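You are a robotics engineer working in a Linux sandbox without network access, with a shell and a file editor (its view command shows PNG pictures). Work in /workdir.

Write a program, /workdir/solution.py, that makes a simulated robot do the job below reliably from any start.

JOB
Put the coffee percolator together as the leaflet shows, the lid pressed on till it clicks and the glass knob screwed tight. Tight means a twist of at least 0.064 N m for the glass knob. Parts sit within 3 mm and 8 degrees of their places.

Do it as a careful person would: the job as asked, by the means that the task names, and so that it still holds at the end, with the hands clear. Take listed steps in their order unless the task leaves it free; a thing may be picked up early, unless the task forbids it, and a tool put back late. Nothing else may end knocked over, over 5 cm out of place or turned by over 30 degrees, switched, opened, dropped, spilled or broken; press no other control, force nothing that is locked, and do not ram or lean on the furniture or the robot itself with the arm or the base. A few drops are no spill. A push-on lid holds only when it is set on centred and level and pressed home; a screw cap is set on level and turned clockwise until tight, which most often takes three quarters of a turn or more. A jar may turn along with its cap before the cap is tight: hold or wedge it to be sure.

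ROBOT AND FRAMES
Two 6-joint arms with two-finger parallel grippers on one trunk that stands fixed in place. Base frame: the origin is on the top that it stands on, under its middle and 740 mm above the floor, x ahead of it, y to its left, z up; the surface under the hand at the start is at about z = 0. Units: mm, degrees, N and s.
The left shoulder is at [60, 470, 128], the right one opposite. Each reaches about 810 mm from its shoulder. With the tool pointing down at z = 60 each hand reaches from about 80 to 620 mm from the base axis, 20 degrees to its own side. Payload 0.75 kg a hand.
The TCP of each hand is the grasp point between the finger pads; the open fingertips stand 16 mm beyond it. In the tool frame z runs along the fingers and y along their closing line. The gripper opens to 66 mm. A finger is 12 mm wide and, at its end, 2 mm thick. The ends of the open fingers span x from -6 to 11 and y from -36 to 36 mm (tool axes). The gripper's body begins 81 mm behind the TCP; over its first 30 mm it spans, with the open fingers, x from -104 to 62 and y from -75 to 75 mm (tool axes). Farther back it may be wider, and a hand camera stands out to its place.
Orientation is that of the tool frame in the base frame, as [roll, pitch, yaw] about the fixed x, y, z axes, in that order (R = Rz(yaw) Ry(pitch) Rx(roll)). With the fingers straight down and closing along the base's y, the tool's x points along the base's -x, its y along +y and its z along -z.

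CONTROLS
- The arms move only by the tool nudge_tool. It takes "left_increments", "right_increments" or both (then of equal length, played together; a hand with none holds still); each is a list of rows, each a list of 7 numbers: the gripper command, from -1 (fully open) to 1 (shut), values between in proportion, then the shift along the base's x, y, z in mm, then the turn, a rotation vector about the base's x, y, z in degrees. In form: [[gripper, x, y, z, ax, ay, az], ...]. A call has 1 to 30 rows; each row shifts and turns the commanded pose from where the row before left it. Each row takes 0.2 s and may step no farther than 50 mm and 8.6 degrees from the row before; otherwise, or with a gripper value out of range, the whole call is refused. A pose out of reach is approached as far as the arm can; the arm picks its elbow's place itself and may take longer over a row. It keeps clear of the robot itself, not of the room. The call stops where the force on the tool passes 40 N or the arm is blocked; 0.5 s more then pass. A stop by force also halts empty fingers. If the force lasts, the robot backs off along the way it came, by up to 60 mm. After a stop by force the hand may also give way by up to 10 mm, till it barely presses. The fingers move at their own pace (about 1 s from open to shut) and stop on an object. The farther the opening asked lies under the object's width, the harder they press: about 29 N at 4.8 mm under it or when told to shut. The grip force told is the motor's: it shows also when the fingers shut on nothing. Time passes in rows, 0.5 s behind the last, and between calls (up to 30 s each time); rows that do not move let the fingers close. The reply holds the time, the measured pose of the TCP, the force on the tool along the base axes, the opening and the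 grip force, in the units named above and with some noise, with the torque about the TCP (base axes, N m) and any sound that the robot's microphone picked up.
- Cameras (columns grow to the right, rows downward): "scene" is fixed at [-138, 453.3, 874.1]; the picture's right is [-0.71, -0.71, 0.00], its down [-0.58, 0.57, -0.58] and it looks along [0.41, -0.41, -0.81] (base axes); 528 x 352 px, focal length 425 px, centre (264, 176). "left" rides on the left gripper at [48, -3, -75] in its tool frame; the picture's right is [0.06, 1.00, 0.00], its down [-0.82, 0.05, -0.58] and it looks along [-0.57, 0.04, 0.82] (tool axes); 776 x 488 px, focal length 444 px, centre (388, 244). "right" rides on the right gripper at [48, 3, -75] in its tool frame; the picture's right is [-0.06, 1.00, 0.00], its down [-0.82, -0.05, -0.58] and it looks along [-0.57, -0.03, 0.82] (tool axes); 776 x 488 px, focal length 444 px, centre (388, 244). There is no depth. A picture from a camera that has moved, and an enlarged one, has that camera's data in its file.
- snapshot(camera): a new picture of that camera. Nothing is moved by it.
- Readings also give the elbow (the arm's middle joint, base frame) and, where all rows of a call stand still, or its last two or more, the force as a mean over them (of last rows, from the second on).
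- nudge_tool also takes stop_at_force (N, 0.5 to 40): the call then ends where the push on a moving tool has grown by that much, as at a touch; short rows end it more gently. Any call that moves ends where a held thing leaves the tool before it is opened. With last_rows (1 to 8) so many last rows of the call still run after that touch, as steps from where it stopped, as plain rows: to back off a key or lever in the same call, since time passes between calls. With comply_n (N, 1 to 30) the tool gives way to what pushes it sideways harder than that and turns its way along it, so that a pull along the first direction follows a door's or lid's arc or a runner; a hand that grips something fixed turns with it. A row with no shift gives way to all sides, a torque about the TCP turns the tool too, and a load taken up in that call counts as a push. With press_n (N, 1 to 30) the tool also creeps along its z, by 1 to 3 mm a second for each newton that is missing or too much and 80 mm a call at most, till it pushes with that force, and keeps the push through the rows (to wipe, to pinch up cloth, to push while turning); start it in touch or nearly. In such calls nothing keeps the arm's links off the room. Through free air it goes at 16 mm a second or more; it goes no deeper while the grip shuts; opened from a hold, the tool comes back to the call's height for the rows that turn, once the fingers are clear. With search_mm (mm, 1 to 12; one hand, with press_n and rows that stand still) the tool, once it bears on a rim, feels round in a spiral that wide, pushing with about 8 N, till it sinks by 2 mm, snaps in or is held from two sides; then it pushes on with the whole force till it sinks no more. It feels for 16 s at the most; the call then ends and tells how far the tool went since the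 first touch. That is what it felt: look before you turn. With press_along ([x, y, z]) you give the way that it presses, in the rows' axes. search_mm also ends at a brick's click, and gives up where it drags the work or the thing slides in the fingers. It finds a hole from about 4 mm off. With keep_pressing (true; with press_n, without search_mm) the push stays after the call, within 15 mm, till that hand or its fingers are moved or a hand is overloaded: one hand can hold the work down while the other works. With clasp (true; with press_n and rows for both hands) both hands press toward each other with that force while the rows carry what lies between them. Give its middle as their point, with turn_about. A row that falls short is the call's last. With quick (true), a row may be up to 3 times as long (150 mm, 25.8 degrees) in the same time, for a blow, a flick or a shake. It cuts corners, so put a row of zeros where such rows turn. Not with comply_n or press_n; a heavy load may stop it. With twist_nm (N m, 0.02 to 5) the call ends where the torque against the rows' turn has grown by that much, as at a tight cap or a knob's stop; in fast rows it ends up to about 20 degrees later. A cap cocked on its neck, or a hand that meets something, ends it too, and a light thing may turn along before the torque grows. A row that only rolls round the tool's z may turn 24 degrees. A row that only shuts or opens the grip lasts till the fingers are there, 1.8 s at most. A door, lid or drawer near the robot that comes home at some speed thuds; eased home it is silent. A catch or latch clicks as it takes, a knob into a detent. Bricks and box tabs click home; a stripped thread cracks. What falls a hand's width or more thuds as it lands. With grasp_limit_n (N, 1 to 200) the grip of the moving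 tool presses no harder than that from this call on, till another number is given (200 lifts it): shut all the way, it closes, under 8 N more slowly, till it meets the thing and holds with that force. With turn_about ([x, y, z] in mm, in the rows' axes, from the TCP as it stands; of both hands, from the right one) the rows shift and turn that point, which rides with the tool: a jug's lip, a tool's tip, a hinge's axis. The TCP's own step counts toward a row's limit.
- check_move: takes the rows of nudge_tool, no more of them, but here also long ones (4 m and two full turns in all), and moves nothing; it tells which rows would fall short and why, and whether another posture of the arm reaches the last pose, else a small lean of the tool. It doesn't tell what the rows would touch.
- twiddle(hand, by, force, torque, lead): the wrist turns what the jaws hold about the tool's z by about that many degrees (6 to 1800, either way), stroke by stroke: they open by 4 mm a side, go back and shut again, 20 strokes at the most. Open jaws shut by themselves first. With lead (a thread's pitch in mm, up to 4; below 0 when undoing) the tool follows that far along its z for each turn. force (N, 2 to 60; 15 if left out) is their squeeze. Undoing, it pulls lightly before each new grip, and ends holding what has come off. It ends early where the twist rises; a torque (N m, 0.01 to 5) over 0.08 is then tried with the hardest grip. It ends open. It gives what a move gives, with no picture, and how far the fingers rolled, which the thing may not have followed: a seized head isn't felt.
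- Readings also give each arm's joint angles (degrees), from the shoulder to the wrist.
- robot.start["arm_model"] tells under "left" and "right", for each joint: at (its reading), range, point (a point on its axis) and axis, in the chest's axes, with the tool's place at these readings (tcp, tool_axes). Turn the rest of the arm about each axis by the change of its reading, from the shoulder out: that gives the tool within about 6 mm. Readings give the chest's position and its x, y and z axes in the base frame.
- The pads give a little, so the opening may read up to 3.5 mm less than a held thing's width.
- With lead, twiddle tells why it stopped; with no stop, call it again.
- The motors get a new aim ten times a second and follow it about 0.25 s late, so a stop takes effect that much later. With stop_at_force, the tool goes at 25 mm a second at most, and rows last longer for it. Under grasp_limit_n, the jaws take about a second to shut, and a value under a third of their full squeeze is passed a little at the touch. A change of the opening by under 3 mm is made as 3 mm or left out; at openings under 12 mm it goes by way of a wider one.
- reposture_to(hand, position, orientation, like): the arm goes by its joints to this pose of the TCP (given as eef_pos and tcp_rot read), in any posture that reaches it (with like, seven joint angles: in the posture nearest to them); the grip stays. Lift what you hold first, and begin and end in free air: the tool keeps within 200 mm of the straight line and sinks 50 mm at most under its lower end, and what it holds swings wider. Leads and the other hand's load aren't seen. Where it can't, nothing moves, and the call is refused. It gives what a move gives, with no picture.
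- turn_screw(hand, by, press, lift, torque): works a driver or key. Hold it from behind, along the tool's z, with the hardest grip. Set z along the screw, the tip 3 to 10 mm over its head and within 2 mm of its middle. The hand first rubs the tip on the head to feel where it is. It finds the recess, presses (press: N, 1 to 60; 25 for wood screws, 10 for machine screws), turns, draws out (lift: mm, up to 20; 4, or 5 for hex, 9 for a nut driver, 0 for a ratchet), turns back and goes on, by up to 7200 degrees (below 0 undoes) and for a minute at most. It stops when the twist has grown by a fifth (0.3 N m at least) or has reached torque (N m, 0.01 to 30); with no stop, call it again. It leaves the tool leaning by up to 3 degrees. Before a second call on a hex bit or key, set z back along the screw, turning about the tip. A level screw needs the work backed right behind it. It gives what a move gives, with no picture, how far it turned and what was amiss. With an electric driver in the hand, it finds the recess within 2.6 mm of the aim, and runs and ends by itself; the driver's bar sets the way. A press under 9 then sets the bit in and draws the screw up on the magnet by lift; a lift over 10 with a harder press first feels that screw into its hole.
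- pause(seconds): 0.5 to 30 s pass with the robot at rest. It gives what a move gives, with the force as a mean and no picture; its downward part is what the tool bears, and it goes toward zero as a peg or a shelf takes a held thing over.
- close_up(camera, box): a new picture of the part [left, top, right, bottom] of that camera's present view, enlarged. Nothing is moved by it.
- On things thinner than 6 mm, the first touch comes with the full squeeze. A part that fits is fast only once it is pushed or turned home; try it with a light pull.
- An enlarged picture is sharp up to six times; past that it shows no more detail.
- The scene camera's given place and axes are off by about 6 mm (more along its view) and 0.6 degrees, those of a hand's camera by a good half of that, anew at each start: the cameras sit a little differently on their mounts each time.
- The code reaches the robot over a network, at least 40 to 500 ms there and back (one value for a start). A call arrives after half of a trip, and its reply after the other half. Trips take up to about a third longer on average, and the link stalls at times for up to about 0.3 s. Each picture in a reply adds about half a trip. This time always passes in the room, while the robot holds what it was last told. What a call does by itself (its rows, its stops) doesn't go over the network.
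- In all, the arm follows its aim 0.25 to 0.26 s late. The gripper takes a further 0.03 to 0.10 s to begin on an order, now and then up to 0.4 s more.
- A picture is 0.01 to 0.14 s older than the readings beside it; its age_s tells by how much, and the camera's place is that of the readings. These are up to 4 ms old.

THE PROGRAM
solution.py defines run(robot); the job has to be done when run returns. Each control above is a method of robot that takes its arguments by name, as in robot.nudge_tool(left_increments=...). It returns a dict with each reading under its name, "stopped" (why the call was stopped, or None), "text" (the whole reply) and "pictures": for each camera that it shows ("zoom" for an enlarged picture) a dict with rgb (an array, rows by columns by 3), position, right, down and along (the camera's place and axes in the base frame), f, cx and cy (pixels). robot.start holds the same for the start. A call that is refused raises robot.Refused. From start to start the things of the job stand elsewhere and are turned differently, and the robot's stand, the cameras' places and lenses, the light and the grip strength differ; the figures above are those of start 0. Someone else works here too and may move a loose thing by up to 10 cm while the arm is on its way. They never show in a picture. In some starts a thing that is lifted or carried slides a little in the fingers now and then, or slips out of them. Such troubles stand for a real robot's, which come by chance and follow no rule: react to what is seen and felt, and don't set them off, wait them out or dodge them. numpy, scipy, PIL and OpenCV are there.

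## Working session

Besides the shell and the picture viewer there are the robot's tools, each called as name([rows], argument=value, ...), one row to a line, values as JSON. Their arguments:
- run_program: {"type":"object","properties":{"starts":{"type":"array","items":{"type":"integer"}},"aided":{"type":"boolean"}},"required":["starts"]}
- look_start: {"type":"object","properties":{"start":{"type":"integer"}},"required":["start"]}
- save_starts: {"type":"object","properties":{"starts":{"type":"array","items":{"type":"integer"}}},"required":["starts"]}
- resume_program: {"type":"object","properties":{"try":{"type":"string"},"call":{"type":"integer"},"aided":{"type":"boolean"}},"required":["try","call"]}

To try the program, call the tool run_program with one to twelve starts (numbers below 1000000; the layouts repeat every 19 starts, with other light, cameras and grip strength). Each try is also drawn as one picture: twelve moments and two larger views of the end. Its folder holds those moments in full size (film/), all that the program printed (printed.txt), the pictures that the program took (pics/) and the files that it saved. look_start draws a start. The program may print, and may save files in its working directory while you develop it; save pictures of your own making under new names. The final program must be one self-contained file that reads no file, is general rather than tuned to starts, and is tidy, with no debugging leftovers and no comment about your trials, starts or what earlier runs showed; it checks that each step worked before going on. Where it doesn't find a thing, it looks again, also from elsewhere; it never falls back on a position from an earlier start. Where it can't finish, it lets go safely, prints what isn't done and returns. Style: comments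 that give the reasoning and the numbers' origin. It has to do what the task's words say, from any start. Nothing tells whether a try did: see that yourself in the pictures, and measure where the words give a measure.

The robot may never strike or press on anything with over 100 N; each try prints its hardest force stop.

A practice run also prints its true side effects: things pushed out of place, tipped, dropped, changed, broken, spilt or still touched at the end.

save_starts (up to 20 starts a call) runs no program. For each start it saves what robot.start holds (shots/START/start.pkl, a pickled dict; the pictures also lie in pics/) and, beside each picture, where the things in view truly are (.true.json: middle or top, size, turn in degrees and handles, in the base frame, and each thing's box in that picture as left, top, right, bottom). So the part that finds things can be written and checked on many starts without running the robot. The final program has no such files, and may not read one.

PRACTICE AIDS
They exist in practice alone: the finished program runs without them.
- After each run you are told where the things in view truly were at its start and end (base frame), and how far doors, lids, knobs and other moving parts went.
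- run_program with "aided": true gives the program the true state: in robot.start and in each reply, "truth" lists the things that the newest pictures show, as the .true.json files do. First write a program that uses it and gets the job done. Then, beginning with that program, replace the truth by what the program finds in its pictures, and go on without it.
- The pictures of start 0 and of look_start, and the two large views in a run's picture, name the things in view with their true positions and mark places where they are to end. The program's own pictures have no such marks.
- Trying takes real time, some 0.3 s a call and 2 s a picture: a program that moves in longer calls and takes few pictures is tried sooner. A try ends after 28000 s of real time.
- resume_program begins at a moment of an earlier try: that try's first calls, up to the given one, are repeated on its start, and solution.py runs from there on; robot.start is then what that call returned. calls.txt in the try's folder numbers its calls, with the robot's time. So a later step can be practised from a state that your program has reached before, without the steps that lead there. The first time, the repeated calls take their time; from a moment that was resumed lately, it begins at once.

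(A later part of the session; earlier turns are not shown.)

```bash
cd /workdir; cat > w/lg.sh <<'E'
#!/bin/bash
grep -v "  pic " /workdir/runs/$1/log.txt | sed 's/array//g; s/np.float64//g; s/\(\.[0-9][0-9]\)[0-9]*/\1/g; s/  */ /g' | cut -c1-${2:-190}
E
chmod +x w/lg.sh; w/lg.sh 011_start3 | tail -n +17; ls runs/011_start3/d*.jpg | wc -l
```

```text
== pick stem call 43 t 61.9 119.1 cpu 32
 heading -15 35.64
 sight stem (([285.79, 198.9 , 4.79]), ([-0.67, -0.58, 0.39]), ([ 0.17, -0.49]), 0.75) pad [287.93 200.61 184.76] w 65.9
 sight stem (([285.95, 198.83, 4.84]), ([ 0.16, -0.08, 0.05]), ([ 0.17, -0.46]), 0.76) pad [284.47 196.47 166.26] w 65.9
 edge [3, 4] [ 1.14 0.26 -0.83] -> [-0.77 -0.62 -0.2 ] dq [-0.01 -0.05 0.17 0.57 -0.34 0.28]
 edge [3, 4] [-0.77 -0.62 -0.2 ] -> [-0.44 0.78 0.37] dq [ 0.03 0.04 -0.02 -0.34 -0.26 -0.01]
 edge [3, 4] [-0.44 0.78 0.37] -> [ 0.09 -0.17 -0.29] dq [ 0.03 0.05 -0.1 -0.01 0.46 0.06]
 sight stem (([285.81, 198.37, 4.59]), ([-0.14, -0.46, -0.25]), ([ 0.14, -0.49]), 0.72) pad [285.96 198.11 120.97] w 34.0
 edge [3, 4] [ 0.13 -0.72 -0.38] -> [-0.11 -0.46 -0.42] dq [ 0.07 -0.02 -0.01 -0.11 -0.09 0.08]
 sight stem (([285.58, 198.77, 65.27]), ([-0.26, 0.12, 0.05]), ([ 0.72, -1.22]), 0.66) pad [286.72 197.09 181.7 ] w 6.5
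== put stem call 58 t 148.0 119.1 cpu 32
 edge [1, 3, 4] [-1.44 2.33 -3.66] -> [ 0.97 -0.05 -0.66] dq [-0.04 0.48 -0.32 -0.28 0.81 -0.06]
 edge [3, 4] [ 0.97 -0.05 -0.66] -> [-0.76 -0.18 0.42] dq [-0.03 0.29 -0.22 0.36 0.16 -0.07]
 edge [3, 4] [0.15 2.49 0.8 ] -> [-0.11 -1.95 1.54] dq [ 0.05 -0. -0.01 0.11 0.78 0.17]
 edge [1, 3, 4] [-0.11 -1.95 1.54] -> [ 0.74 -0.29 1.13] dq [-0.08 0.04 -0.1 -0.07 -0.17 -0.16]
 edge [1, 3, 4] [ 0.74 -0.29 1.13] -> [1.02 0.52 0.81] dq [ 0.01 0. -0.04 -0.1 -0.11 0.11]
 edge [3, 4] [1.02 0.52 0.81] -> [-0.16 0.21 0.64] dq [-0. -0.05 0.06 0.22 -0.04 -0.04]
 sight stem (([188.68, 3.52, 149.03]), ([0.7 , 0. , 0.67]), ([ 0.25, -0.81]), 0.66) pad [189.21 1.74 264.68] w 6.5
 stem left [-0.67 1.09 -1.26] 0.0
 stem miss [ 0.22 0.85 -0.89] drift [-0.64 1.06 -0.92]
 edge [1, 3, 4] [-0.41 0.16 1.08] -> [ 0.94 0.42 -3.4 ] dq [ 0.03 -0.52 -0.11 -0.37 0.31 0.14]
 edge [1, 3, 4] [ 0.94 0.42 -3.4 ] -> [-0.8 0.57 -1.13] dq [-0.03 0.31 0.01 0.42 -0.19 -0.13]
 edge [1, 3, 4] [-0.8 0.57 -1.13] -> [-1.12 1.18 -1.14] dq [ 0.02 0.02 -0. 0. -0.13 0.1 ]
 edge [1, 3, 4] [-1.12 1.18 -1.14] -> [ 0.25 -0.71 0.38] dq [-0.04 0.15 -0.04 -0.16 0.38 -0.02]
 stem left [0.03 1.49 1.39] 0.0
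 stem miss [0.58 0.72 1.27] drift [0.02 1.5 1.07]
 edge [1, 3, 4] [-0.58 -0.72 -1.27] -> [ 0.37 0.53 -0.15] dq [ 0.01 0.18 -0.04 -0.24 -0.22 0.04]
 edge [3, 4] [ 0.37 0.53 -0.15] -> [ 0.47 -1.26 0.09] dq [-0.04 0.02 -0.06 0.1 0.4 -0.07]
 edge [3, 4] [ 0.47 -1.26 0.09] -> [ 0.1 0.34 -0.24] dq [ 0.03 -0.03 0.05 -0.02 -0.36 0.11]
 edge [3, 4] [ 0.1 0.34 -0.24] -> [ 0.1 0.44 -0.24] dq [-0. 0.02 -0.03 0. 0.01 -0. ]
 edge [3, 4] [ 0.1 0.44 -0.24] -> [ 0.06 0.95 -0.36] dq [ 0.04 -0.04 0.05 -0.08 -0.15 0.08]
 edge [3, 4] [ 0.06 0.95 -0.36] -> [ 0. 0.54 -0.34] dq [-0.03 0.05 -0.1 0.07 0.18 -0.06]
 edge [3, 4] [ 0. 0.54 -0.34] -> [ 0. 0.54 -0.34] dq [0. 0. 0. 0. 0. 0.]
 edge [3, 4] [ 0. 0.54 -0.34] -> [ 0. 0.54 -0.34] dq [0. 0. 0. 0. 0. 0.]
 stem left [-0.13 1.51 1.53] 0.0
 stem miss [ 0.57 -0.84 0.14] drift [-0.15 1.52 1.17]
 edge [3, 4] [-0.57 0.84 -0.14] -> [ 0.17 0.52 -0.44] dq [-0.01 0.01 -0.12 -0.14 0.22 0.05]
 edge [3, 4] [ 0.17 0.52 -0.44] -> [ 0.17 0.52 -0.44] dq [0. 0. 0. 0. 0. 0.]
 edge [3, 4] [ 0.17 0.52 -0.44] -> [ 0.17 0.52 -0.44] dq [0. 0. 0. 0. 0. 0.]
 edge [3, 4] [ 0.17 0.52 -0.44] -> [ 0.33 1.23 -0.66] dq [ 0.01 -0.01 -0. -0.07 -0.12 0.04]
 edge [3, 4] [ 0.33 1.23 -0.66] -> [ 0.81 -0.15 -0.34] dq [-0.03 0.05 -0.08 -0.02 0.35 0.01]
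 edge [3, 4] [ 0.81 -0.15 -0.34] -> [-0.54 -0.76 -0.7 ] dq [-0.01 -0.09 0.09 0.31 -0.01 -0. ]
 edge [3, 4] [-0.54 -0.76 -0.7 ] -> [-0.7 0.63 -0.62] dq [ 0.01 0.05 -0. -0.02 -0.27 -0. ]
 edge [3, 4] [-0.7 0.63 -0.62] -> [-0.69 0.73 -0.72] dq [-0. 0.01 -0.04 -0. 0.03 0. ]
 stem left [0.08 1.33 1.38] 0.0
 stem miss [1.56 0.42 0.33] drift [0.07 1.33 1.05]
 edge [3, 4] [-1.56 -0.42 -0.33] -> [-1.01 0.82 -0.6 ] dq [-0. 0.03 -0.07 -0.15 -0.13 0.05]
 edge [3, 4] [-1.01 0.82 -0.6 ] -> [-1.19 0.59 -0.38] dq [-0.04 0.01 0.03 0.13 0.01 -0.12]
 edge [3, 4] [-1.19 0.59 -0.38] -> [-1.29 0.6 -0.38] dq [ 0.01 0. -0. -0.01 -0. 0.02]
 edge [3, 4] [-1.29 0.6 -0.38] -> [2.34 0.06 0.12] dq [ 0.02 -0.02 0.02 -0.79 0.17 0.3 ]
 edge [3, 4] [2.34 0.06 0.12] -> [ 1.44 -0.91 -0.03] dq [-0.01 0.01 -0.07 0.21 0.23 0.07]
 edge [3, 4] [ 1.44 -0.91 -0.03] -> [ 1.44 -0.91 -0.03] dq [0. 0. 0. 0. 0. 0.]
 edge [3, 4] [ 1.44 -0.91 -0.03] -> [-2.45 -0.92 -0.44] dq [ 0.01 0.02 -0.03 0.76 -0.09 -0.06]
 edge [3, 4] [-2.45 -0.92 -0.44] -> [ 0.47 0.94 -0.53] dq [-0.03 -0.04 0.05 -0.58 -0.29 -0.08]
 stem left [0.24 1.58 1.4 ] 0.0
 stem miss [ 0.29 -1.22 0.35] drift [0.22 1.58 1.08]
 edge [3, 4] [-0.29 1.22 -0.35] -> [ 0.49 -1.08 -0.24] dq [ 0.02 0.01 -0.12 -0.15 0.58 0.06]
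 edge [3, 4] [ 0.49 -1.08 -0.24] -> [ 0.77 -0.96 -0.26] dq [ 0.03 -0.02 0.03 -0.12 -0.05 0.1 ]
 edge [3, 4] [ 0.77 -0.96 -0.26] -> [ 0.77 -0.96 -0.26] dq [0. 0. 0. 0. 0. 0.]
 edge [3, 4] [ 0.77 -0.96 -0.26] -> [ 0.77 -0.96 -0.26] dq [0. 0. 0. 0. 0. 0.]
 edge [3, 4] [ 0.77 -0.96 -0.26] -> [-1.64 0.91 -0.73] dq [-0.01 0.01 0.02 0.46 -0.43 -0.02]
 edge [3, 4] [-1.64 0.91 -0.73] -> [ 0.38 -0.28 -0.14] dq [-0.04 0.06 -0.08 -0.32 0.35 -0.01]
 edge [3, 4] [ 0.38 -0.28 -0.14] -> [ 0.59 -0.97 0.05] dq [ 0.01 -0.03 0.06 -0.05 0.06 0.04]
 edge [3, 4] [ 0.59 -0.97 0.05] -> [ 0.59 -0.97 0.05] dq [0. 0. 0. 0. 0. 0.]
 stem left [0.17 1.57 1.34] 0.0
 stem miss [ 0.17 0.95 -0.02] drift [0.16 1.58 1.03]
 edge [1, 3, 4] [-0.17 -0.95 -9.48] -> [ 0.18 1.37 -1.86] dq [ 0. 1.04 -0.05 -0.11 -0.73 -0. ]
 stem entered [-0.18 -1.37 1.86] [-0.4, 2.1, 1.0]
== inspect stem call 121 t 215.7 149.3 cpu 33
 tip [0.47 0.77 5.01] 1.0
 sight stem (([188.6 , 3.04, 0.05]), ([ 0.5 , 0.04, -5.57]), ([ 0.24, -0.43]), 0.84) pad [180.68 31.26 220.63] w 65.9
 stem seated (([ 0.5 , 0.04, -5.57]), (0.49), (0.83))
== pick spring call 126 t 228.4 149.3 cpu 33
 heading 165 35.14
 sight spring (([140.12, 189.34, 5.01]), ([0.07, 0.3 , 0. ]), ([-0., -0.]), 0.61) pad [140.24 191.19 167.03] w 65.9
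 sight spring (([139.51, 188.66, 5.03]), ([-0.61, -0.68, 0.02]), ([-0., -0.]), 0.66) pad [141.53 193.79 43.96] w 65.9
 edge [3, 4] [-1.7 -0.69 -0.17] -> [ 0.49 0.68 -0.41] dq [ 0.05 0.08 -0.03 -2. -0.02 0.18]
 edge [3, 4] [-1.55 -0.34 -0. ] -> [ 0.24 -1.07 0.03] dq [ 0.05 -0.06 0.02 -1.01 0.45 -0.35]
 edge [3, 4] [ 0.24 -1.07 0.03] -> [ 0.47 -0.22 -0.31] dq [-0. -0.02 0.02 -0.47 -0.22 -0.24]
 edge [3, 4] [ 1.62 0.62 -0.08] -> [-1.49 -0.53 0.35] dq [ 0.13 0.03 -0.01 1.82 -0.05 -1.81]
 edge [3, 4] [-1.49 -0.53 0.35] -> [-0.31 0.99 -0.25] dq [-0.06 -0.05 0.07 -1.14 -0.36 -0.82]
 sight spring (([139.28, 188.52, 5.02]), ([-0.23, -0.14, -0.01]), ([-0., -0.]), 0.62) pad [140.95 187.38 15.29] w 29.1
 edge [3, 4] [-1.67 1.13 -0.77] -> [-0.32 -0.57 -0.2 ] dq [-0.01 -0. -0.03 -0.17 0.67 -1.44]
 edge [3, 4] [-0.83 -0.9 -0.48] -> [ 0.05 1.22 -1.38] dq [-0.04 0. -0.06 -1.13 -0.31 -0.81]
 edge [1, 3, 4] [-0.52 1.76 -1.81] -> [-0.12 -0.57 0.37] dq [ 0.02 0.33 -0.04 0.42 0.56 -1.44]
 sight spring (([132.72, 181.34, 157.41]), ([ 0.47, -2.02, -0.01]), ([2.38, 1.25]), 0.55) pad [133.09 183.79 166.37] w 12.9
== put spring call 151 t 263.4 149.3 cpu 34
 edge [1, 3, 4] [-1.85 0.41 -2.18] -> [ 0.44 0.95 -1.52] dq [-0.01 0.07 0.06 -0.68 -0.02 0.02]
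 edge [1, 3, 4] [ 0.44 0.95 -1.52] -> [ 0.76 0.75 -1.14] dq [-0. -0.03 0.12 -0.07 -0.08 0.23]
 edge [1, 3, 4] [ 0.76 0.75 -1.14] -> [-0.42 -0.49 0.35] dq [ 0.12 0.18 -0.08 0.18 0.36 0.25]
 edge [1, 3, 4] [-1.68 -0.52 3.83] -> [-0.22 0.06 1.09] dq [-0.02 -0.32 0.03 -0.41 -0.1 -0.05]
 edge [1, 3, 4] [-0.22 0.06 1.09] -> [0.19 0.33 0.24] dq [-0. -0.11 0.03 -0.14 -0.09 -0.04]
 edge [3, 4] [0.19 0.33 0.24] -> [-0.53 -0.2 1.19] dq [-0.02 -0.08 0.29 0.29 -0.3 -0.06]
 edge [1, 3, 4] [-0.53 -0.2 1.19] -> [ 1.11 -0.49 0.81] dq [-0.02 -0.07 0.03 -0.39 0.16 0.08]
 sight spring (([188.22, 5.9 , 153.18]), ([ 1.05, 0.91, -0.01]), ([0.59, 0.22]), 0.54) pad [187.89 7.01 162.2 ] w 12.9
 spring left [-0.21 1.21 0.66] 0.0
 spring miss [-0.27 2.61 -0.36] drift [-0.21 1.22 0.46]
 edge [3, 4] [ 0.27 -2.61 0.36] -> [ 0.05 -0.6 -0.39] dq [-0.02 0.04 -0.09 -0.08 -0.44 -0.06]
 edge [3, 4] [ 0.05 -0.6 -0.39] -> [-0.04 -0.6 -0.49] dq [ 0.01 0. -0.02 -0. 0.02 0.01]
 edge [3, 4] [-0.04 -0.6 -0.49] -> [-0.09 -0.48 -0.49] dq [-0.04 -0.05 0.1 0.09 -0.17 -0.08]
 edge [3, 4] [-0.09 -0.48 -0.49] -> [-0.67 1.58 -1.05] dq [ 0.03 0.06 -0.07 -0.12 -0.5 0.16]
 edge [1, 3, 4] [-0.37 -2.4 1.17] -> [-0.59 1.36 -0.78] dq [ 0.01 -0.05 -0.03 -0.36 -0.96 0.04]
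 edge [3, 4] [-0.59 1.36 -0.78] -> [ 0.03 0.76 -0.01] dq [-0.01 -0.1 0.3 -0.12 -0.17 0.35]
 edge [3, 4] [ 0.03 0.76 -0.01] -> [ 0.43 -0.92 0.65] dq [-0.02 0.07 -0.12 0.12 0.63 0.24]
 sight spring (([188.17, 4.05, 152.88]), ([ 0.11, -0.14, -0.01]), ([0.44, 0.33]), 0.53) pad [187.86 5.2 161.64] w 12.9
 spring left [0.12 1.43 1.07] 0.0
 spring miss [-0. 1.02 -0.42] drift [0.11 1.46 0.7 ]
 edge [3, 4] [ 0.11 -0.34 0.58] -> [0.29 0.73 0.94] dq [-0.02 0.07 0.03 -0.11 -0.3 0.41]
 edge [3, 4] [0.29 0.73 0.94] -> [ 0.94 -1.83 1.57] dq [ 0.05 -0.08 0.09 -0.06 0.61 0.49]
 edge [1, 3, 4] [ 0.94 -1.83 1.57] -> [ 0.27 0.39 -0.28] dq [-0.04 -0.14 0.02 0.07 -0.68 0.44]
 edge [3, 4] [ 0.3 -0.93 0.14] -> [ 0.47 0.26 -0.3 ] dq [-0.03 0.01 -0.02 -0.1 -0.27 0.01]
 edge [3, 4] [ 0.47 0.26 -0.3 ] -> [ 0.48 0.28 -0.32] dq [ 0.02 -0.01 0.01 -0.05 -0.02 0.42]
 edge [3, 4] [ 0.48 0.28 -0.32] -> [ 0.48 0.28 -0.32] dq [0. 0. 0. 0. 0. 0.]
 sight spring (([188.09, 2.4 , 144.62]), ([ 0.4 , -0.36, 0. ]), ([-0.13, 0.25]), 0.58) pad [187.66 3.61 153.12] w 12.9
 spring left [-0.05 1.45 1.12] 0.0
 spring miss [-0.25 -0.61 0.35] drift [-0.05 1.49 0.73]
 edge [3, 4] [ 0.25 0.61 -0.35] -> [-0.76 -0.77 -0.21] dq [ 0.04 -0.01 -0.05 0.35 0.35 0.12]
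 edge [3, 4] [-0.76 -0.77 -0.21] -> [-0.92 0.41 -0.53] dq [-0.03 0.01 -0. 0.01 -0.33 -0.05]
 edge [3, 4] [-0.92 0.41 -0.53] -> [ 0.15 0.74 -0.69] dq [-0.02 -0.01 -0. -0.28 0. -0.07]
 edge [3, 4] [ 0.15 0.74 -0.69] -> [-1.43 -0.15 -0.58] dq [ 0.04 0.03 -0.09 0.47 0.22 0. ]
 edge [3, 4] [-1.43 -0.15 -0.58] -> [ 0.87 -0.44 -0.3 ] dq [ 0.01 -0.03 0.08 -0.66 0.16 0.06]
 edge [3, 4] [ 0.87 -0.44 -0.3 ] -> [ 1.1 -0.66 -0.2 ] dq [-0.02 0. -0. 0. 0.08 0.37]
 edge [3, 4] [ 1.1 -0.66 -0.2 ] -> [-0.59 0.19 -0.53] dq [-0.01 -0. -0. 0.43 -0.36 0.13]
 sight spring (([188.93, 2.27, 144.28]), ([ 0.36, -1.1 , -0.02]), ([-0.03, -0.07]), 0.54) pad [188.49 4.26 152.64] w 12.9
 spring left [-0.16 1.56 0.9 ] 0.0
 spring miss [ 0.49 -0.64 -0.11] drift [-0.16 1.58 0.61]
 edge [3, 4] [-0.49 0.64 0.11] -> [ 0.23 -0.2 0.27] dq [-0.01 -0. -0.03 -0.08 0.32 -0.07]
 edge [3, 4] [ 0.23 -0.2 0.27] -> [-0.53 -0.87 0.44] dq [-0.02 -0.01 -0. 0.34 0.11 0.01]
 edge [3, 4] [-0.53 -0.87 0.44] -> [-0.33 0.47 0.15] dq [ 0.05 0.01 0.02 -0.31 -0.36 -0.01]
 edge [3, 4] [-0.33 0.47 0.15] -> [-0.06 0.38 0.64] dq [-0.02 -0.07 0.21 -0.03 -0.24 -0. ]
 edge [3, 4] [-0.06 0.38 0.64] -> [0.04 0.58 0.64] dq [-0.02 0.03 -0.04 0.01 0.01 -0.03]
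 edge [3, 4] [0.04 0.58 0.64] -> [0.04 0.58 0.64] dq [0. 0. 0. 0. 0. 0.]
 edge [3, 4] [0.04 0.58 0.64] -> [0.04 0.58 0.64] dq [0. 0. 0. 0. 0. 0.]
 edge [3, 4] [0.04 0.58 0.64] -> [0.17 0.49 0.82] dq [ 0.04 0. 0.03 -0.13 -0. 0.1 ]
 sight spring (([188.63, 2.8 , 143.58]), ([0.36, 0.37, 0. ]), ([ 0.17, -0.02]), 0.55) pad [188.24 3.99 151.8 ] w 12.9
 spring left [-0.06 1.46 1.06] 0.0
 spring miss [ 0.28 -0.2 -0.72] drift [-0.07 1.49 0.7 ]
 edge [1, 3, 4] [ -0.28 0.2 -12.28] -> [ 0.93 -0.45 -0.57] dq [ 0. 1.36 0.01 -0.29 0.31 -0.06]
 spring entered [-0.93 0.45 0.57] [-1.8, 2.8, 0.2]
 spring down [-0.95 1.26 0.27] [-0.3, 0.4, 2.1]
== inspect spring call 210 t 316.6 264.7 cpu 35
 tip [0.41 0.8 5.01] 1.0
 sight spring None pad [175.93 30.41 217.93] w 65.5
 spring seated None
== pick basket call 215 t 329.3 264.7 cpu 35
 heading 150 35.13
 sight basket (([ 99.96, -178.29, 4.84]), ([-1.12, 0.95, 0.04]), ([-0.04, -0.05]), 1.0) pad [ 99.58 -180.48 166.78] w 65.9
 sight basket (([ 99.01, -177.99, 4.6 ]), ([-0.96, 0.3 , -0.25]), ([-0.02, -0.12]), 1.0) pad [ 100.72 -180.96 74.86] w 65.9
 edge [3, 4] [-0.26 1.1 -0.29] -> [-0.72 0.56 -0.84] dq [ 0.01 -0.03 -0.05 -0.28 -0.01 0.03]
 edge [3, 4] [-0.72 0.56 -0.84] -> [-0.16 -0.12 -1.56] dq [-0.1 -0.14 -0.03 0.49 -0.16 -0.13]
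 edge [1, 3, 4] [-0.16 -0.12 -1.56] -> [ 1.07 -0.27 0.14] dq [ 0.09 0.35 -0.03 0.31 -0.16 -0. ]
 edge [3, 4] [ 1.07 -0.27 0.14] -> [0.07 1.25 0.39] dq [-0.06 -0. -0.01 -0.15 0.46 -0.51]
 edge [3, 4] [0.07 1.25 0.39] -> [-0.04 1.24 0.29] dq [-0.02 -0.01 -0.02 0. 0.03 -0.31]
 edge [3, 4] [-0.04 1.24 0.29] -> [-0.56 -0.25 -0.32] dq [-0. -0.03 0.03 -0.49 -0.42 -0.09]
 sight basket (([ 98.39, -177.68, 4.46]), ([-0.62, 0.3 , -0.14]), ([ 0.04, -0.19]), 1.0) pad [ 99.32 -177.7 38.12] w 40.1
 edge [3, 4] [-0.91 -0.1 -0.66] -> [-0.28 -0.99 -0.69] dq [-0.09 -0. 0.01 0.4 -0.35 -0.33]
 edge [3, 4] [-0.28 -0.99 -0.69] -> [ 0.12 0.36 -1.22] dq [-0. -0.17 -0.08 0.51 0.57 -0.45]
 edge [1, 3, 4] [ 0.12 0.36 -1.22] -> [-0.55 0.31 -0.54] dq [ 0.08 0.16 0.07 -0.64 -0.12 0.14]
 edge [3, 4] [ 0.09 -0.91 0.11] -> [-0.17 -0.68 0.13] dq [-0.1 -0. -0.02 0.17 0.06 -0.24]
 edge [3, 4] [-0.17 -0.68 0.13] -> [ 1.13 -0.75 0.57] dq [ 0.04 0.03 0.02 0.51 -0.14 -0.26]
 edge [3, 4] [ 1.13 -0.75 0.57] -> [0.36 0.44 0.49] dq [ 0.05 -0.03 -0.03 -0.3 0.46 -0.3 ]
 sight basket (([ 102.76, -172.04, 133.62]), ([-0.91, -1.12, -0.41]), ([-0.82, -0.82]), 0.84) pad [ 102.85 -171.97 166.55] w 12.2
== put basket call 241 t 329.3 363.2 cpu 35
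 edge [1, 3, 4] [-1.81 0.17 -1.69] -> [-0. 0.42 0.46] dq [0.02 0.12 0.15 0.4 0.02 0.01]
 edge [3, 4] [-0. 0.42 0.46] -> [ 0.29 -0.3 0.87] dq [-0.02 0.01 0.09 0.14 -0.25 0.03]
 edge [1, 3, 4] [-2.01 -0.3 1.03] -> [-0.51 1.49 0.94] dq [-0.03 -0.16 0.12 0.34 0.36 -0.13]
 edge [3, 4] [-0.51 1.49 0.94] -> [-0.27 -1.2 0.35] dq [ 0.04 -0.02 0.06 0.11 -0.7 -0.02]
 edge [3, 4] [-0.27 -1.2 0.35] -> [ 0.81 -1.64 0.12] dq [ 0.01 0.04 -0.12 0.27 0.1 0.11]
 edge [3, 4] [ 0.81 -1.64 0.12] -> [-0.26 -0.37 0.62] dq [-0.02 0.05 -0.03 -0.28 0.28 -0.11]
 sight basket (([189.29, 3.91, 153.27]), ([ 0.8 , -0.98, -0.12]), ([-0.28, 0.04]), 0.9) pad [189.65 4.58 186.17] w 12.2
 basket left [ 1.3 -5.54 0.7 ] 0.17
 basket miss [ 2.36 -5.6 0.27] drift [ 1.1 -4.81 1.1 ]
 edge [1, 3, 4] [ 0.17 -0.51 1.92] -> [-0.49 0.85 -1.67] dq [-0.05 -0.33 -0.18 -0.11 0.45 -0.04]
 edge [1, 3, 4] [-0.49 0.85 -1.67] -> [ 0.06 -0.61 1.72] dq [ 0.04 0.35 0.11 0.11 -0.4 0.03]
 edge [1, 3, 4] [ 0.06 -0.61 1.72] -> [-0.34 -0.05 0.36] dq [-0. -0.16 -0. -0.13 0.1 0.03]
 edge [3, 4] [-0.34 -0.05 0.36] -> [-0.03 1.07 0.31] dq [ 0.01 0.02 -0.1 -0.01 0.4 0.03]
 edge [3, 4] [-0.03 1.07 0.31] -> [0.86 0.09 0.26] dq [-0.04 -0.02 0.04 0.35 -0.23 -0.06]
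 edge [3, 4] [0.86 0.09 0.26] -> [ 0.86 -0.12 0.26] dq [ 0.01 0.04 -0.05 -0. 0.02 0.01]
 edge [3, 4] [ 0.86 -0.12 0.26] -> [-0.72 0.68 0.55] dq [ 0.02 -0.04 0.13 -0.49 -0.05 -0.01]
 sight basket (([188.34, 8.68, 152.6 ]), ([0.49, 0.02, 0.25]), ([-0.55, 0.26]), 0.86) pad [188.55 9.46 185.51] w 12.2
 basket left [ 0.97 -5.38 0.84] 0.30
 basket miss [ 0.9 -0.57 -0.19] drift [ 0.79 -4.72 1.21]
 edge [1, 3, 4] [-0.91 1.6 2.45] -> [ 0.66 -0.22 -1.15] dq [-0.05 -0.27 -0.21 0.62 -0.14 -0.03]
 edge [1, 3, 4] [ 0.66 -0.22 -1.15] -> [-0.42 2.1 2.31] dq [ 0.02 0.27 0.13 -0.45 0.37 -0.06]
 edge [1, 3, 4] [-0.42 2.1 2.31] -> [ 0.31 0.12 -1.06] dq [-0.04 -0.3 -0.08 0.38 -0.37 -0.03]
 edge [1, 3, 4] [ 0.31 0.12 -1.06] -> [-0.43 -0.35 -0.94] dq [ 0.04 0.02 0.04 -0.25 -0.19 0.03]
 edge [3, 4] [-0.43 -0.35 -0.94] -> [-0.31 1.18 -0.29] dq [-0.03 -0.04 0.11 0. 0.24 -0.01]
 edge [3, 4] [-0.31 1.18 -0.29] -> [ 0.36 -1.22 -0.9 ] dq [-0.03 0.01 -0.04 0.36 -0.5 -0.09]
 edge [3, 4] [ 0.36 -1.22 -0.9 ] -> [ 0.14 0.84 -0.47] dq [ 0.04 0. -0.02 -0.27 0.51 0.07]
 sight basket (([187.91, 8.06, 144.37]), ([ 0.61, -0.34, 0.11]), ([-0.15, -0.06]), 0.87) pad [188.35 8.66 177.27] w 12.2
 basket left [ 1.19 -5.41 0.68] 0.29
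 basket miss [ 0.69 -1.22 0.46] drift [ 1.01 -4.74 1.09]
 edge [3, 4] [-0.69 1.22 -0.46] -> [-0.23 -1.87 -1.09] dq [-0.06 0.08 -0.13 0.43 -0.57 -0.11]
 edge [1, 3, 4] [-0.23 -1.87 -1.09] -> [-0.3 -0.96 -1.01] dq [ 0.04 -0.05 0.07 -0.15 0.14 0. ]
 edge [1, 3, 4] [-0.3 -0.96 -1.01] -> [1.34 0.66 2.21] dq [0.04 0.26 0.05 0.24 0.45 0. ]
 edge [1, 3, 4] [1.34 0.66 2.21] -> [-0.92 -0.8 -1.14] dq [-0.02 -0.22 -0.13 -0.45 -0.35 0.1 ]
 edge [1, 3, 4] [-0.92 -0.8 -1.14] -> [0.17 0.7 0.31] dq [-0.03 0.04 0.11 0.27 0.3 -0.1 ]
 edge [3, 4] [0.17 0.7 0.31] -> [-0.62 -0.59 0.76] dq [ 0.02 0.17 -0.11 -0.17 -0.22 0.08]
 edge [3, 4] [-0.62 -0.59 0.76] -> [-0.52 1.9 1.24] dq [-0.03 -0.06 0.05 -0.03 0.54 0.01]
 edge [1, 3, 4] [-0.52 1.9 1.24] -> [ 0.05 0.54 -1.15] dq [-0. -0.27 0.05 0.22 -0.37 -0.02]
 sight basket (([187.66, 8.72, 145.51]), ([ 0.49, -0. , 0.45]), ([-0.1 , -0.38]), 0.87) pad [188.12 9.14 178.42] w 12.2
 basket left [ 1.09 -5.18 0.93] 0.31
 basket miss [ 0.35 -0.34 1.81] drift [ 0.93 -4.56 1.3 ]
 edge [1, 3, 4] [-0.35 0.34 -1.81] -> [-0.21 -3.03 -2.41] dq [ 0.01 0.1 -0.11 0.2 -0.67 0.03]
 edge [3, 4] [-0.71 -1.13 -0.48] -> [ 0.52 -0.93 -0.06] dq [-0.01 0.07 -0.09 0.32 0.22 0.18]
 edge [3, 4] [ 0.52 -0.93 -0.06] -> [ 0.65 -0.36 0.16] dq [-0.03 -0.04 0.07 0.07 0.06 -0.14]
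 edge [3, 4] [ 0.65 -0.36 0.16] -> [ 0.65 -0.36 0.16] dq [0. 0. 0. 0. 0. 0.]
 edge [3, 4] [ 0.65 -0.36 0.16] -> [0.72 0.13 0.17] dq [ 0.02 -0. -0.02 -0.04 0.14 -0.06]
 edge [3, 4] [0.72 0.13 0.17] -> [-0.83 0.5 0.19] dq [ 0. 0.02 -0.01 -0.41 0.01 0.05]
 edge [3, 4] [-0.83 0.5 0.19] -> [-0.84 0.23 0.16] dq [ 0.02 -0.02 0.05 -0.04 -0.12 0.03]
 sight basket (([188.55, 9.05, 143.74]), ([0.4 , 0.19, 0.2 ]), ([-0.31, 0.09]), 0.87) pad [188.91 9.72 176.66] w 12.2
 basket left [ 1.03 -5.6 0.77] 0.38
 basket miss [ 1.16 -0.39 -0.07] drift [ 0.84 -4.92 1.18]
 edge [3, 4] [-1.16 0.39 0.07] -> [-0.79 0.58 0.28] dq [-0.01 -0.02 0.04 0.11 0.01 -0.01]
 edge [3, 4] [-0.79 0.58 0.28] -> [-0.28 0.23 0.22] dq [-0.03 -0. -0.01 0.21 -0.05 -0.11]
 edge [3, 4] [-0.28 0.23 0.22] -> [ 0.46 -0.53 0.13] dq [ 0. -0.03 0.05 0.21 -0.2 0.11]
 edge [3, 4] [ 0.46 -0.53 0.13] -> [-0.08 1.25 0.37] dq [ 0. 0.07 -0.15 -0.22 0.58 -0.09]
 edge [3, 4] [-0.08 1.25 0.37] -> [1.43 1.2 0.54] dq [ 0.03 -0.06 0.09 0.3 -0.02 0.03]
 edge [3, 4] [1.43 1.2 0.54] -> [-1.12 0.02 0.06] dq [-0.02 0.06 -0.06 -0.54 -0.36 0.05]
 edge [3, 4] [-1.12 0.02 0.06] -> [0.41 0.41 0.38] dq [ 0.01 0.01 -0.03 0.34 0.22 0.09]
 edge [3, 4] [0.41 0.41 0.38] -> [0.45 0.22 0.36] dq [-0.03 -0.06 0.11 0.08 -0.17 -0.06]
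 sight basket (([187.47, 9.22, 143.63]), ([ 0.53, -0. , 0.18]), ([-0.01, 0.01]), 0.89) pad [187.99 9.85 176.55] w 12.2
 basket left [ 0.96 -5.53 0.67] 0.38
 basket miss [ 0.02 -0.16 -0.29] drift [ 0.78 -4.85 1.08]
 edge [1, 3, 4] [ -0.02 0.16 -12.71] -> [ 0.9 -0.72 -4.46] dq [ 0.03 0.95 0.02 0.22 -0.13 0. ]
 basket entered [-0.9 0.72 4.46] [-0.3, -2.2, 3.2]
 >> 313 nudge_tool stopped in row 14 (right hand): the force on the tool passed its limit at 44 N (the readings are from after the stop); the commanded pose is now the measured one stops so 
!! put basket the right arm was stopped: stopped in row 14 (right hand): the force on the tool passed its limit at 44 N (the readings are from after the stop); the commanded pose is now the 
end cpu 37
54
```

```bash
cd /workdir; ls; wc -l src/*; cat src/a_head.py; cat src/b_vision.py
```

```text
pics
runs
shots
solution.py
src
start0
w
   54 src/a_head.py
  249 src/b_vision.py
  340 src/c_arm.py
  385 src/d_job.py
   85 src/z_dev.py
 1113 total
from collections import namedtuple

import cv2
import numpy as np
from scipy.ndimage import gaussian_filter1d, maximum_filter
from scipy.optimize import least_squares
from scipy.spatial.transform import Rotation

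UP = np.array([0.0, 0.0, 1.0])
LEVEL = np.array([1.0, 1.0, 0.0])


class Trouble(Exception):
    """A step has not worked."""


def unit(v):
    return np.asarray(v, float) / np.linalg.norm(v)


def turn(vector):
    """Rotation matrix of a rotation vector in degrees."""
    return cv2.Rodrigues(np.radians(np.asarray(vector, float)))[0]


def turn_of(matrix):
    """Rotation vector in degrees of a rotation matrix."""
    return np.degrees(Rotation.from_matrix(matrix).as_rotvec())


def swing(a, b):
    """Shortest rotation vector in degrees that takes the unit vector a to b."""
    normal = np.cross(a, b)
    size = np.linalg.norm(normal)
    return normal / max(size, 1e-9) * np.degrees(np.arctan2(size, a @ b))


def angle(a, b):
    return np.linalg.norm(swing(a, b))


def flat(v):
    """Length of a vector's level part."""
    return np.hypot(v[0], v[1])


def bearing(v):
    return np.degrees(np.arctan2(v[1], v[0]))


def wrap(degrees):
    return (degrees + 180) % 360 - 180


# ---------------------------------------------------------------------------
# The parts.  All are turned shapes, so each is a list of circles and cylinder
# outlines about its axis: radii and heights over its foot in mm, measured in
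# enlarged pictures.  "shade" weighs the change of red, green and blue going
# outward across the edge where its sign is known; "arc" is the stretch that
# shows, in degrees to either side of the direction of the camera.
# ---------------------------------------------------------------------------

Edge = namedtuple("Edge", "r z shade arc top", defaults=(None, (0, 180), None))
BLUE, YELLOW, LIGHT = np.array([[-1, 0, 1], [0.9, 0.2, -0.5], [0.58, 0.58, 0.58]])
NEAR, FAR = (0, 85), (95, 180)

SHAPES = {
    "pot": [Edge(55, 135, -BLUE), Edge(52.85, 135, BLUE)],
    "stem": [Edge(25, 3, arc=(0, 150)), Edge(8.8, 50, arc=(0, 140)), Edge(4, 60, top=128),
             Edge(1.9, 134, LIGHT)],
    "spring": [Edge(6.9, 14.3, -LIGHT), Edge(5, 14.3, LIGHT)],
    "basket": [Edge(44, 42), Edge(41.4, 42), Edge(4.5, 41, LIGHT)],
    "filter": [Edge(38.5, 2, -YELLOW), Edge(11, 16, arc=(80, 180)), Edge(7.45, 16, LIGHT)],
    "spreader": [Edge(47, 7), Edge(4.5, 19, LIGHT), Edge(9, 19, arc=(0, 90))],
    "lid": [Edge(58, 10, -BLUE), Edge(18, 31.6), Edge(13.3, 31.6, LIGHT)],
    "knob": [Edge(18, 10, arc=(0, 120)), Edge(18, 6, arc=(0, 70)), Edge(12.7, 6, LIGHT),
             Edge(16, 12, top=23)],
}

Sighting = namedtuple("Sighting", "foot axis match seen")


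class Picture:
    """A picture with its camera's place, and a mask of what the fingers leave free."""

    def __init__(self, raw, position, axes):
        self.rgb = raw["rgb"].astype(np.float32)
        self.position, self.axes = position, axes
        self.f, self.centre = raw["f"], np.array([raw["cx"], raw["cy"]])
        self.free = np.zeros(self.rgb.shape[:2], np.uint8)
        self.free[3:-3, 3:-3] = 1

    def project(self, points):
        local = (points - self.position) @ self.axes
        return self.centre + self.f * local[..., :2] / np.maximum(local[..., 2:], 1.0)

    def scale(self, point):
        """Pixels to the millimetre at that point."""
        return self.f / max((point - self.position) @ self.axes[:, 2], 1.0)

    def hide(self, corners):
        hull = cv2.convexHull(self.project(corners).astype(np.int32))
        cv2.fillConvexPoly(self.free, hull, 0)

    def shows(self, pixels):
        return sample(self.free, pixels[None], cv2.INTER_NEAREST, cv2.BORDER_CONSTANT)[0] > 0


def sample(image, pixels, way=cv2.INTER_LINEAR, border=cv2.BORDER_REPLICATE):
    # A pixel's middle lies half a pixel past its index.
    return cv2.remap(image, (pixels - 0.5).astype(np.float32), None, way, borderMode=border)


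def across(axis, toward):
    """Two unit vectors square to the axis, the first as near to "toward" as may be."""
    second = unit(np.cross(axis, toward + 1e-6))
    return np.cross(second, axis), second


def outline(edges, foot, axis, eye):
    """Points along the edges as seen from the eye: place, tangent, outward way, edge number."""
    u, v = across(axis, eye - foot)
    found = []
    for number, edge in enumerate(edges):
        if edge.top is None:
            # Large circles get more points, since they tell more.
            count = int((12 + 5 * np.sqrt(edge.r)) * (edge.arc[1] - edge.arc[0]) / 180)
            half = np.radians(np.linspace(*edge.arc, 2 * count + 1)[1::2])
            height = np.full(count, float(edge.z))
        elif (eye - foot) @ u < 4 * edge.r:
            continue  # From nearly straight above, a cylinder shows no sides.
        else:
            count = int(3 * np.sqrt(edge.top - edge.z))
            half = np.full(count, np.arccos(edge.r / ((eye - foot) @ u)))
            height = np.linspace(edge.z, edge.top, count)
        around, height = np.r_[half, -half][:, None], np.r_[height, height][:, None]
        outward = np.cos(around) * u + np.sin(around) * v
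        tangent = np.cross(axis, outward) if edge.top is None else np.tile(axis, (2 * count, 1))
        found.append((foot + edge.r * outward + height * axis, tangent, outward,
                      np.full(2 * count, number)))
    return [np.concatenate(column) for column in zip(*found)]


def edges_across(picture, pixels, normals, shades, reach):
    """The three strongest edges within reach (px) along each normal: offsets and weights."""
    steps = np.arange(-reach - 4, reach + 4.1, 0.5)
    along = normals[:, ::-1] * [1, -1]
    colour = sum(sample(picture.rgb, (pixels + side * along)[:, None] + steps[:, None] * normals[:, None])
                 for side in (-1, 0, 1)) / 3
    slope = 2 * gaussian_filter1d(colour, 1.6, axis=1, order=1)[:, 6:-6]
    signed = shades.any(axis=1)[:, None]
    strength = np.where(signed, np.einsum("ijk,ik->ij", slope, shades), np.linalg.norm(slope, axis=2))
    before, here, after = strength[:, :-2], strength[:, 1:-1], strength[:, 2:]
    # Grain gives slopes of up to 2 grey levels a pixel; from 12 on an edge is beyond doubt.
    peaks = np.where((here > before) & (here >= after) & (here > 2.5), here, 0)
    offsets = steps[7:-7] + 0.25 * (before - after) / np.minimum(before - 2 * here + after, -1e-6)
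    best = np.argsort(-peaks, axis=1)[:, :3]
    peaks, offsets = np.take_along_axis(peaks, best, 1), np.take_along_axis(offsets, best, 1)
    return np.where(peaks > 0, offsets, 1e3), np.sqrt(np.minimum(peaks / 12, 1))


def agree(jacobian, offsets, weights, stiffness, rest, slack, guess):
    """The step that puts most points on an edge; the stiffness draws it toward "rest".

    Rims have two edges close together and much is hidden, so with "guess" random
    handfuls of edges are tried first and the one that suits most others is kept."""
    size = jacobian.shape[1]
    step = np.zeros(size)
    if guess:
        chance = weights.ravel() ** 2 + 1e-9
        picks = np.random.default_rng(0).choice(chance.size, (1500, size), p=chance / chance.sum())
        rows, wanted = jacobian[picks // 3], offsets.ravel()[picks][..., None]
        steps = np.linalg.solve(rows.transpose(0, 2, 1) @ rows + stiffness,
                                ((rows * wanted).sum(1) + stiffness @ rest)[..., None])[..., 0]
        steps[0] = 0
        miss = ((steps @ jacobian.T)[..., None] - offsets).astype(np.float32) / (1.5 * slack)
        fit = (weights.astype(np.float32) * np.maximum(0, 1 - miss * miss)).max(2).sum(1)
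        step = steps[np.argmax(fit - 2 * (((steps - rest) @ stiffness) * (steps - rest)).sum(1))]
    every = np.arange(len(offsets))
    for width in slack * np.array([3, 2.2, 1.8, 1.5, 1.5, 1.5]):
        nearest = np.abs(offsets - (jacobian @ step)[:, None]).argmin(1)
        miss = offsets[every, nearest] - jacobian @ step
        weight = weights[every, nearest] * np.maximum(0, 1 - (miss / width) ** 2) ** 2
        step = np.linalg.solve(jacobian.T @ (jacobian * weight[:, None]) + stiffness,
                               jacobian.T @ (weight * offsets[every, nearest]) + stiffness @ rest)
    return step, weights[every, nearest] * (np.abs(miss) < slack)


def pixel_frame(picture, points, tangents, outward):
    """Pixels, outward normals in the picture, and the pixels moved along them per mm of shift."""
    pixels = picture.project(points)
    moved = np.stack([(picture.project(points + 0.01 * e) - pixels) * 100 for e in np.eye(3)], 2)
    normals = np.einsum("ijk,ik->ij", moved, tangents)[:, ::-1] * [1, -1]
    normals /= np.linalg.norm(normals, axis=1)[:, None] + 1e-9
    normals *= np.where(np.einsum("ij,ijk,ik->i", normals, moved, outward) < 0, -1, 1)[:, None]
    return pixels, normals, np.einsum("ij,ijk->ik", normals, moved)


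def fit(picture, edges, foot, axis, reach=3.0, lean=5.0, rise=30.0):
    """Lay a shape on the picture's edges, from a guess that is right to "reach" mm.

    "lean" (degrees) and "rise" (mm) say how far its axis and height are in doubt."""
    first_foot, first_axis = foot, axis
    shades = np.array([np.zeros(3) if e.shade is None else e.shade for e in edges])
    scale = picture.scale(foot + edges[0].z * axis)
    # The circles are really polygons, up to 0.12 mm off round.
    slack = max(1.0, 0.12 * scale)
    for span, guess in ((max(reach * scale, 4), True), (max(reach * scale / 2, 4), True),
                        (3 * slack, False), (2 * slack, False)):
        points, tangents, outward, number = outline(edges, foot, axis, picture.position)
        pixels, normals, shift = pixel_frame(picture, points, tangents, outward)
        shown = picture.shows(pixels)
        if shown.sum() < 12:
            return Sighting(foot, axis, 0.0, 0.0)
        pivot = foot + edges[0].z * axis
        tilts = np.array(across(axis, np.array([0.3, 0.9, 0.1])))
        jacobian = np.c_[shift, np.radians(np.cross(points - pivot, shift) @ tilts.T)][shown]
        offsets, weights = edges_across(picture, pixels[shown], normals[shown], shades[number[shown]], span)
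        stiffness = np.diag((slack / np.array([30, 30, rise, lean, lean])) ** 2)
        rest = np.r_[first_foot + edges[0].z * first_axis - pivot, tilts @ swing(axis, first_axis)]
        step, hits = agree(jacobian, offsets, weights, stiffness, rest, slack, guess)
        axis = turn(step[3:] @ tilts) @ axis
        foot = pivot + step[:3] - edges[0].z * axis
    return Sighting(foot, axis, hits.mean(), shown.mean())


def candidates(picture, edges, foot, axis, half, heights, count):
    """Likely places of a shape within "half" mm of the foot, best first.

    The picture is drawn flat into the plane of each circle, where the circle is
    round, and every place is scored by how well the edges there run round it."""
    circles = [e for e in edges if e.top is None and e.r >= 0.3 * edges[0].r]
    scale = picture.scale(foot)
    grain = max(edges[0].r / 30, half / 200, 0.7 / scale)
    smooth = cv2.GaussianBlur(picture.rgb, (0, 0), max(0.5, 0.5 * grain * scale))
    u, v = across(axis, picture.position - foot)
    cells = int((half + edges[0].r) / grain) + 3
    x, y = np.meshgrid(*[np.arange(-cells, cells + 1) * grain] * 2)
    plane = foot + x[..., None] * u + y[..., None] * v
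    scores = np.zeros((len(heights),) + x.shape, np.float32)
    for edge in circles:
        size = int(edge.r / grain) + 3
        i, j = np.meshgrid(*[np.arange(-size, size + 1)] * 2)
        around = np.arctan2(j, i)
        band = np.exp(-0.5 * (np.hypot(i, j) - edge.r / grain) ** 2)
        band *= (np.degrees(np.abs(around)) >= edge.arc[0]) & (np.degrees(np.abs(around)) <= edge.arc[1])
        band *= np.sqrt(edge.r) / band.sum()
        for score, height in zip(scores, heights):
            pixels = picture.project(plane + (height + edge.z) * axis)
            drawn = sample(smooth, pixels)
            free = sample(picture.free, pixels, cv2.INTER_NEAREST, cv2.BORDER_CONSTANT)
            gx, gy = cv2.Sobel(drawn, -1, 1, 0) / 8, cv2.Sobel(drawn, -1, 0, 1) / 8
            xx, yy, xy = (np.einsum("ijk,ijk->ij", a, b) for a, b in ((gx, gx), (gy, gy), (gx, gy)))
            # Each edge counts alike once its slope is over 5 grey levels a cell.
            norm = free / (xx + yy + 25)
            score += cv2.filter2D((xx - yy) * norm, -1, band * np.cos(2 * around))
            score += cv2.filter2D(2 * xy * norm, -1, band * np.sin(2 * around))
    best = np.where(np.maximum(np.abs(x), np.abs(y)) <= half, scores.max(0), 0)
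    rows, columns = np.nonzero((best == maximum_filter(best, int(0.5 * edges[0].r / grain) | 1)) & (best > 0))
    order = np.argsort(-best[rows, columns])[:count]
    return [plane[i, j] + heights[scores[:, i, j].argmax()] * axis for i, j in zip(rows[order], columns[order])]


def search(picture, name, foot, half, heights, count=3, lean=0.5, axis=UP):
    """Sightings of a part within "half" mm of the foot, best first."""
    edges, heights = SHAPES[name], np.asarray(heights, float)
    # The spring's round wire gives no sharp size, so its height is taken as told.
    rise = 0.1 if name == "spring" else max(np.ptp(heights) / 2, 1.5)
    found = [fit(picture, edges, place, axis, min(4.0, 0.3 * edges[0].r), lean, rise)
             for place in candidates(picture, edges, foot, axis, half, heights, count)]
    return sorted((s for s in found if s.seen > 0.3), key=lambda s: -s.match * min(s.seen, 0.6))


# The outline of one finger as its own camera sees it, in the tool frame with y
# counted from the pad: both corners of its end, and a point along each side.
FINGER_END = np.array([[7.4, 0, 16.5], [-2.5, 0, 16.5]])
FINGER_LINES = [(FINGER_END[0], FINGER_END[1], [0, -1, 0]),
                (FINGER_END[1], [-15.7, 3.7, -20], [0, -1, 0]),
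                (FINGER_END[0] + [0, 1.9, 0], [12.6, 14.0, -10], [1, 0, 1])]
FINGER = np.array([[9, -1, 17.5], [-4, -1, 17.5], [9, 3, 17.5], [19, 26, -36], [-28, 5, -49],
                   [-30, 70, -49], [20, 70, -40]])
FINGER_MOUNT = np.array([[x, y, -45] for x in (-30, 29) for y in (5, 70)])


def on_fingers(points, opening):
    return [(points + [0, opening / 2, 0]) * [1, side, 1] for side in (-1, 1)]


def finger_shift(picture, opening):
    """How far the fingers lie from where a picture posed in the tool frame expects them."""
    share = np.linspace(0.12, 0.88, 12)[:, None]
    points, tangents, outward = (
        np.concatenate(on_fingers(np.concatenate(rows), gap)) for rows, gap in (
            ([a + share * (b - a) for a, b, _ in FINGER_LINES], opening),
            ([0 * share + unit(b - a) for a, b, _ in FINGER_LINES], 0),
            ([0 * share + way for _, _, way in FINGER_LINES], 0)))
    shift = np.zeros(3)
    for reach, slack in ((50, 3.0), (20, 2.0), (8, 1.5), (4, 1.2)):
        pixels, normals, jacobian = pixel_frame(picture, points + shift, tangents, outward)
        offsets, weights = edges_across(picture, pixels, normals, np.tile(LIGHT, (len(points), 1)), reach)
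        step, hits = agree(jacobian, offsets, weights, 0.02 * np.eye(3), -shift, slack, reach > 4)
        shift += step
    return shift, hits.mean()
```

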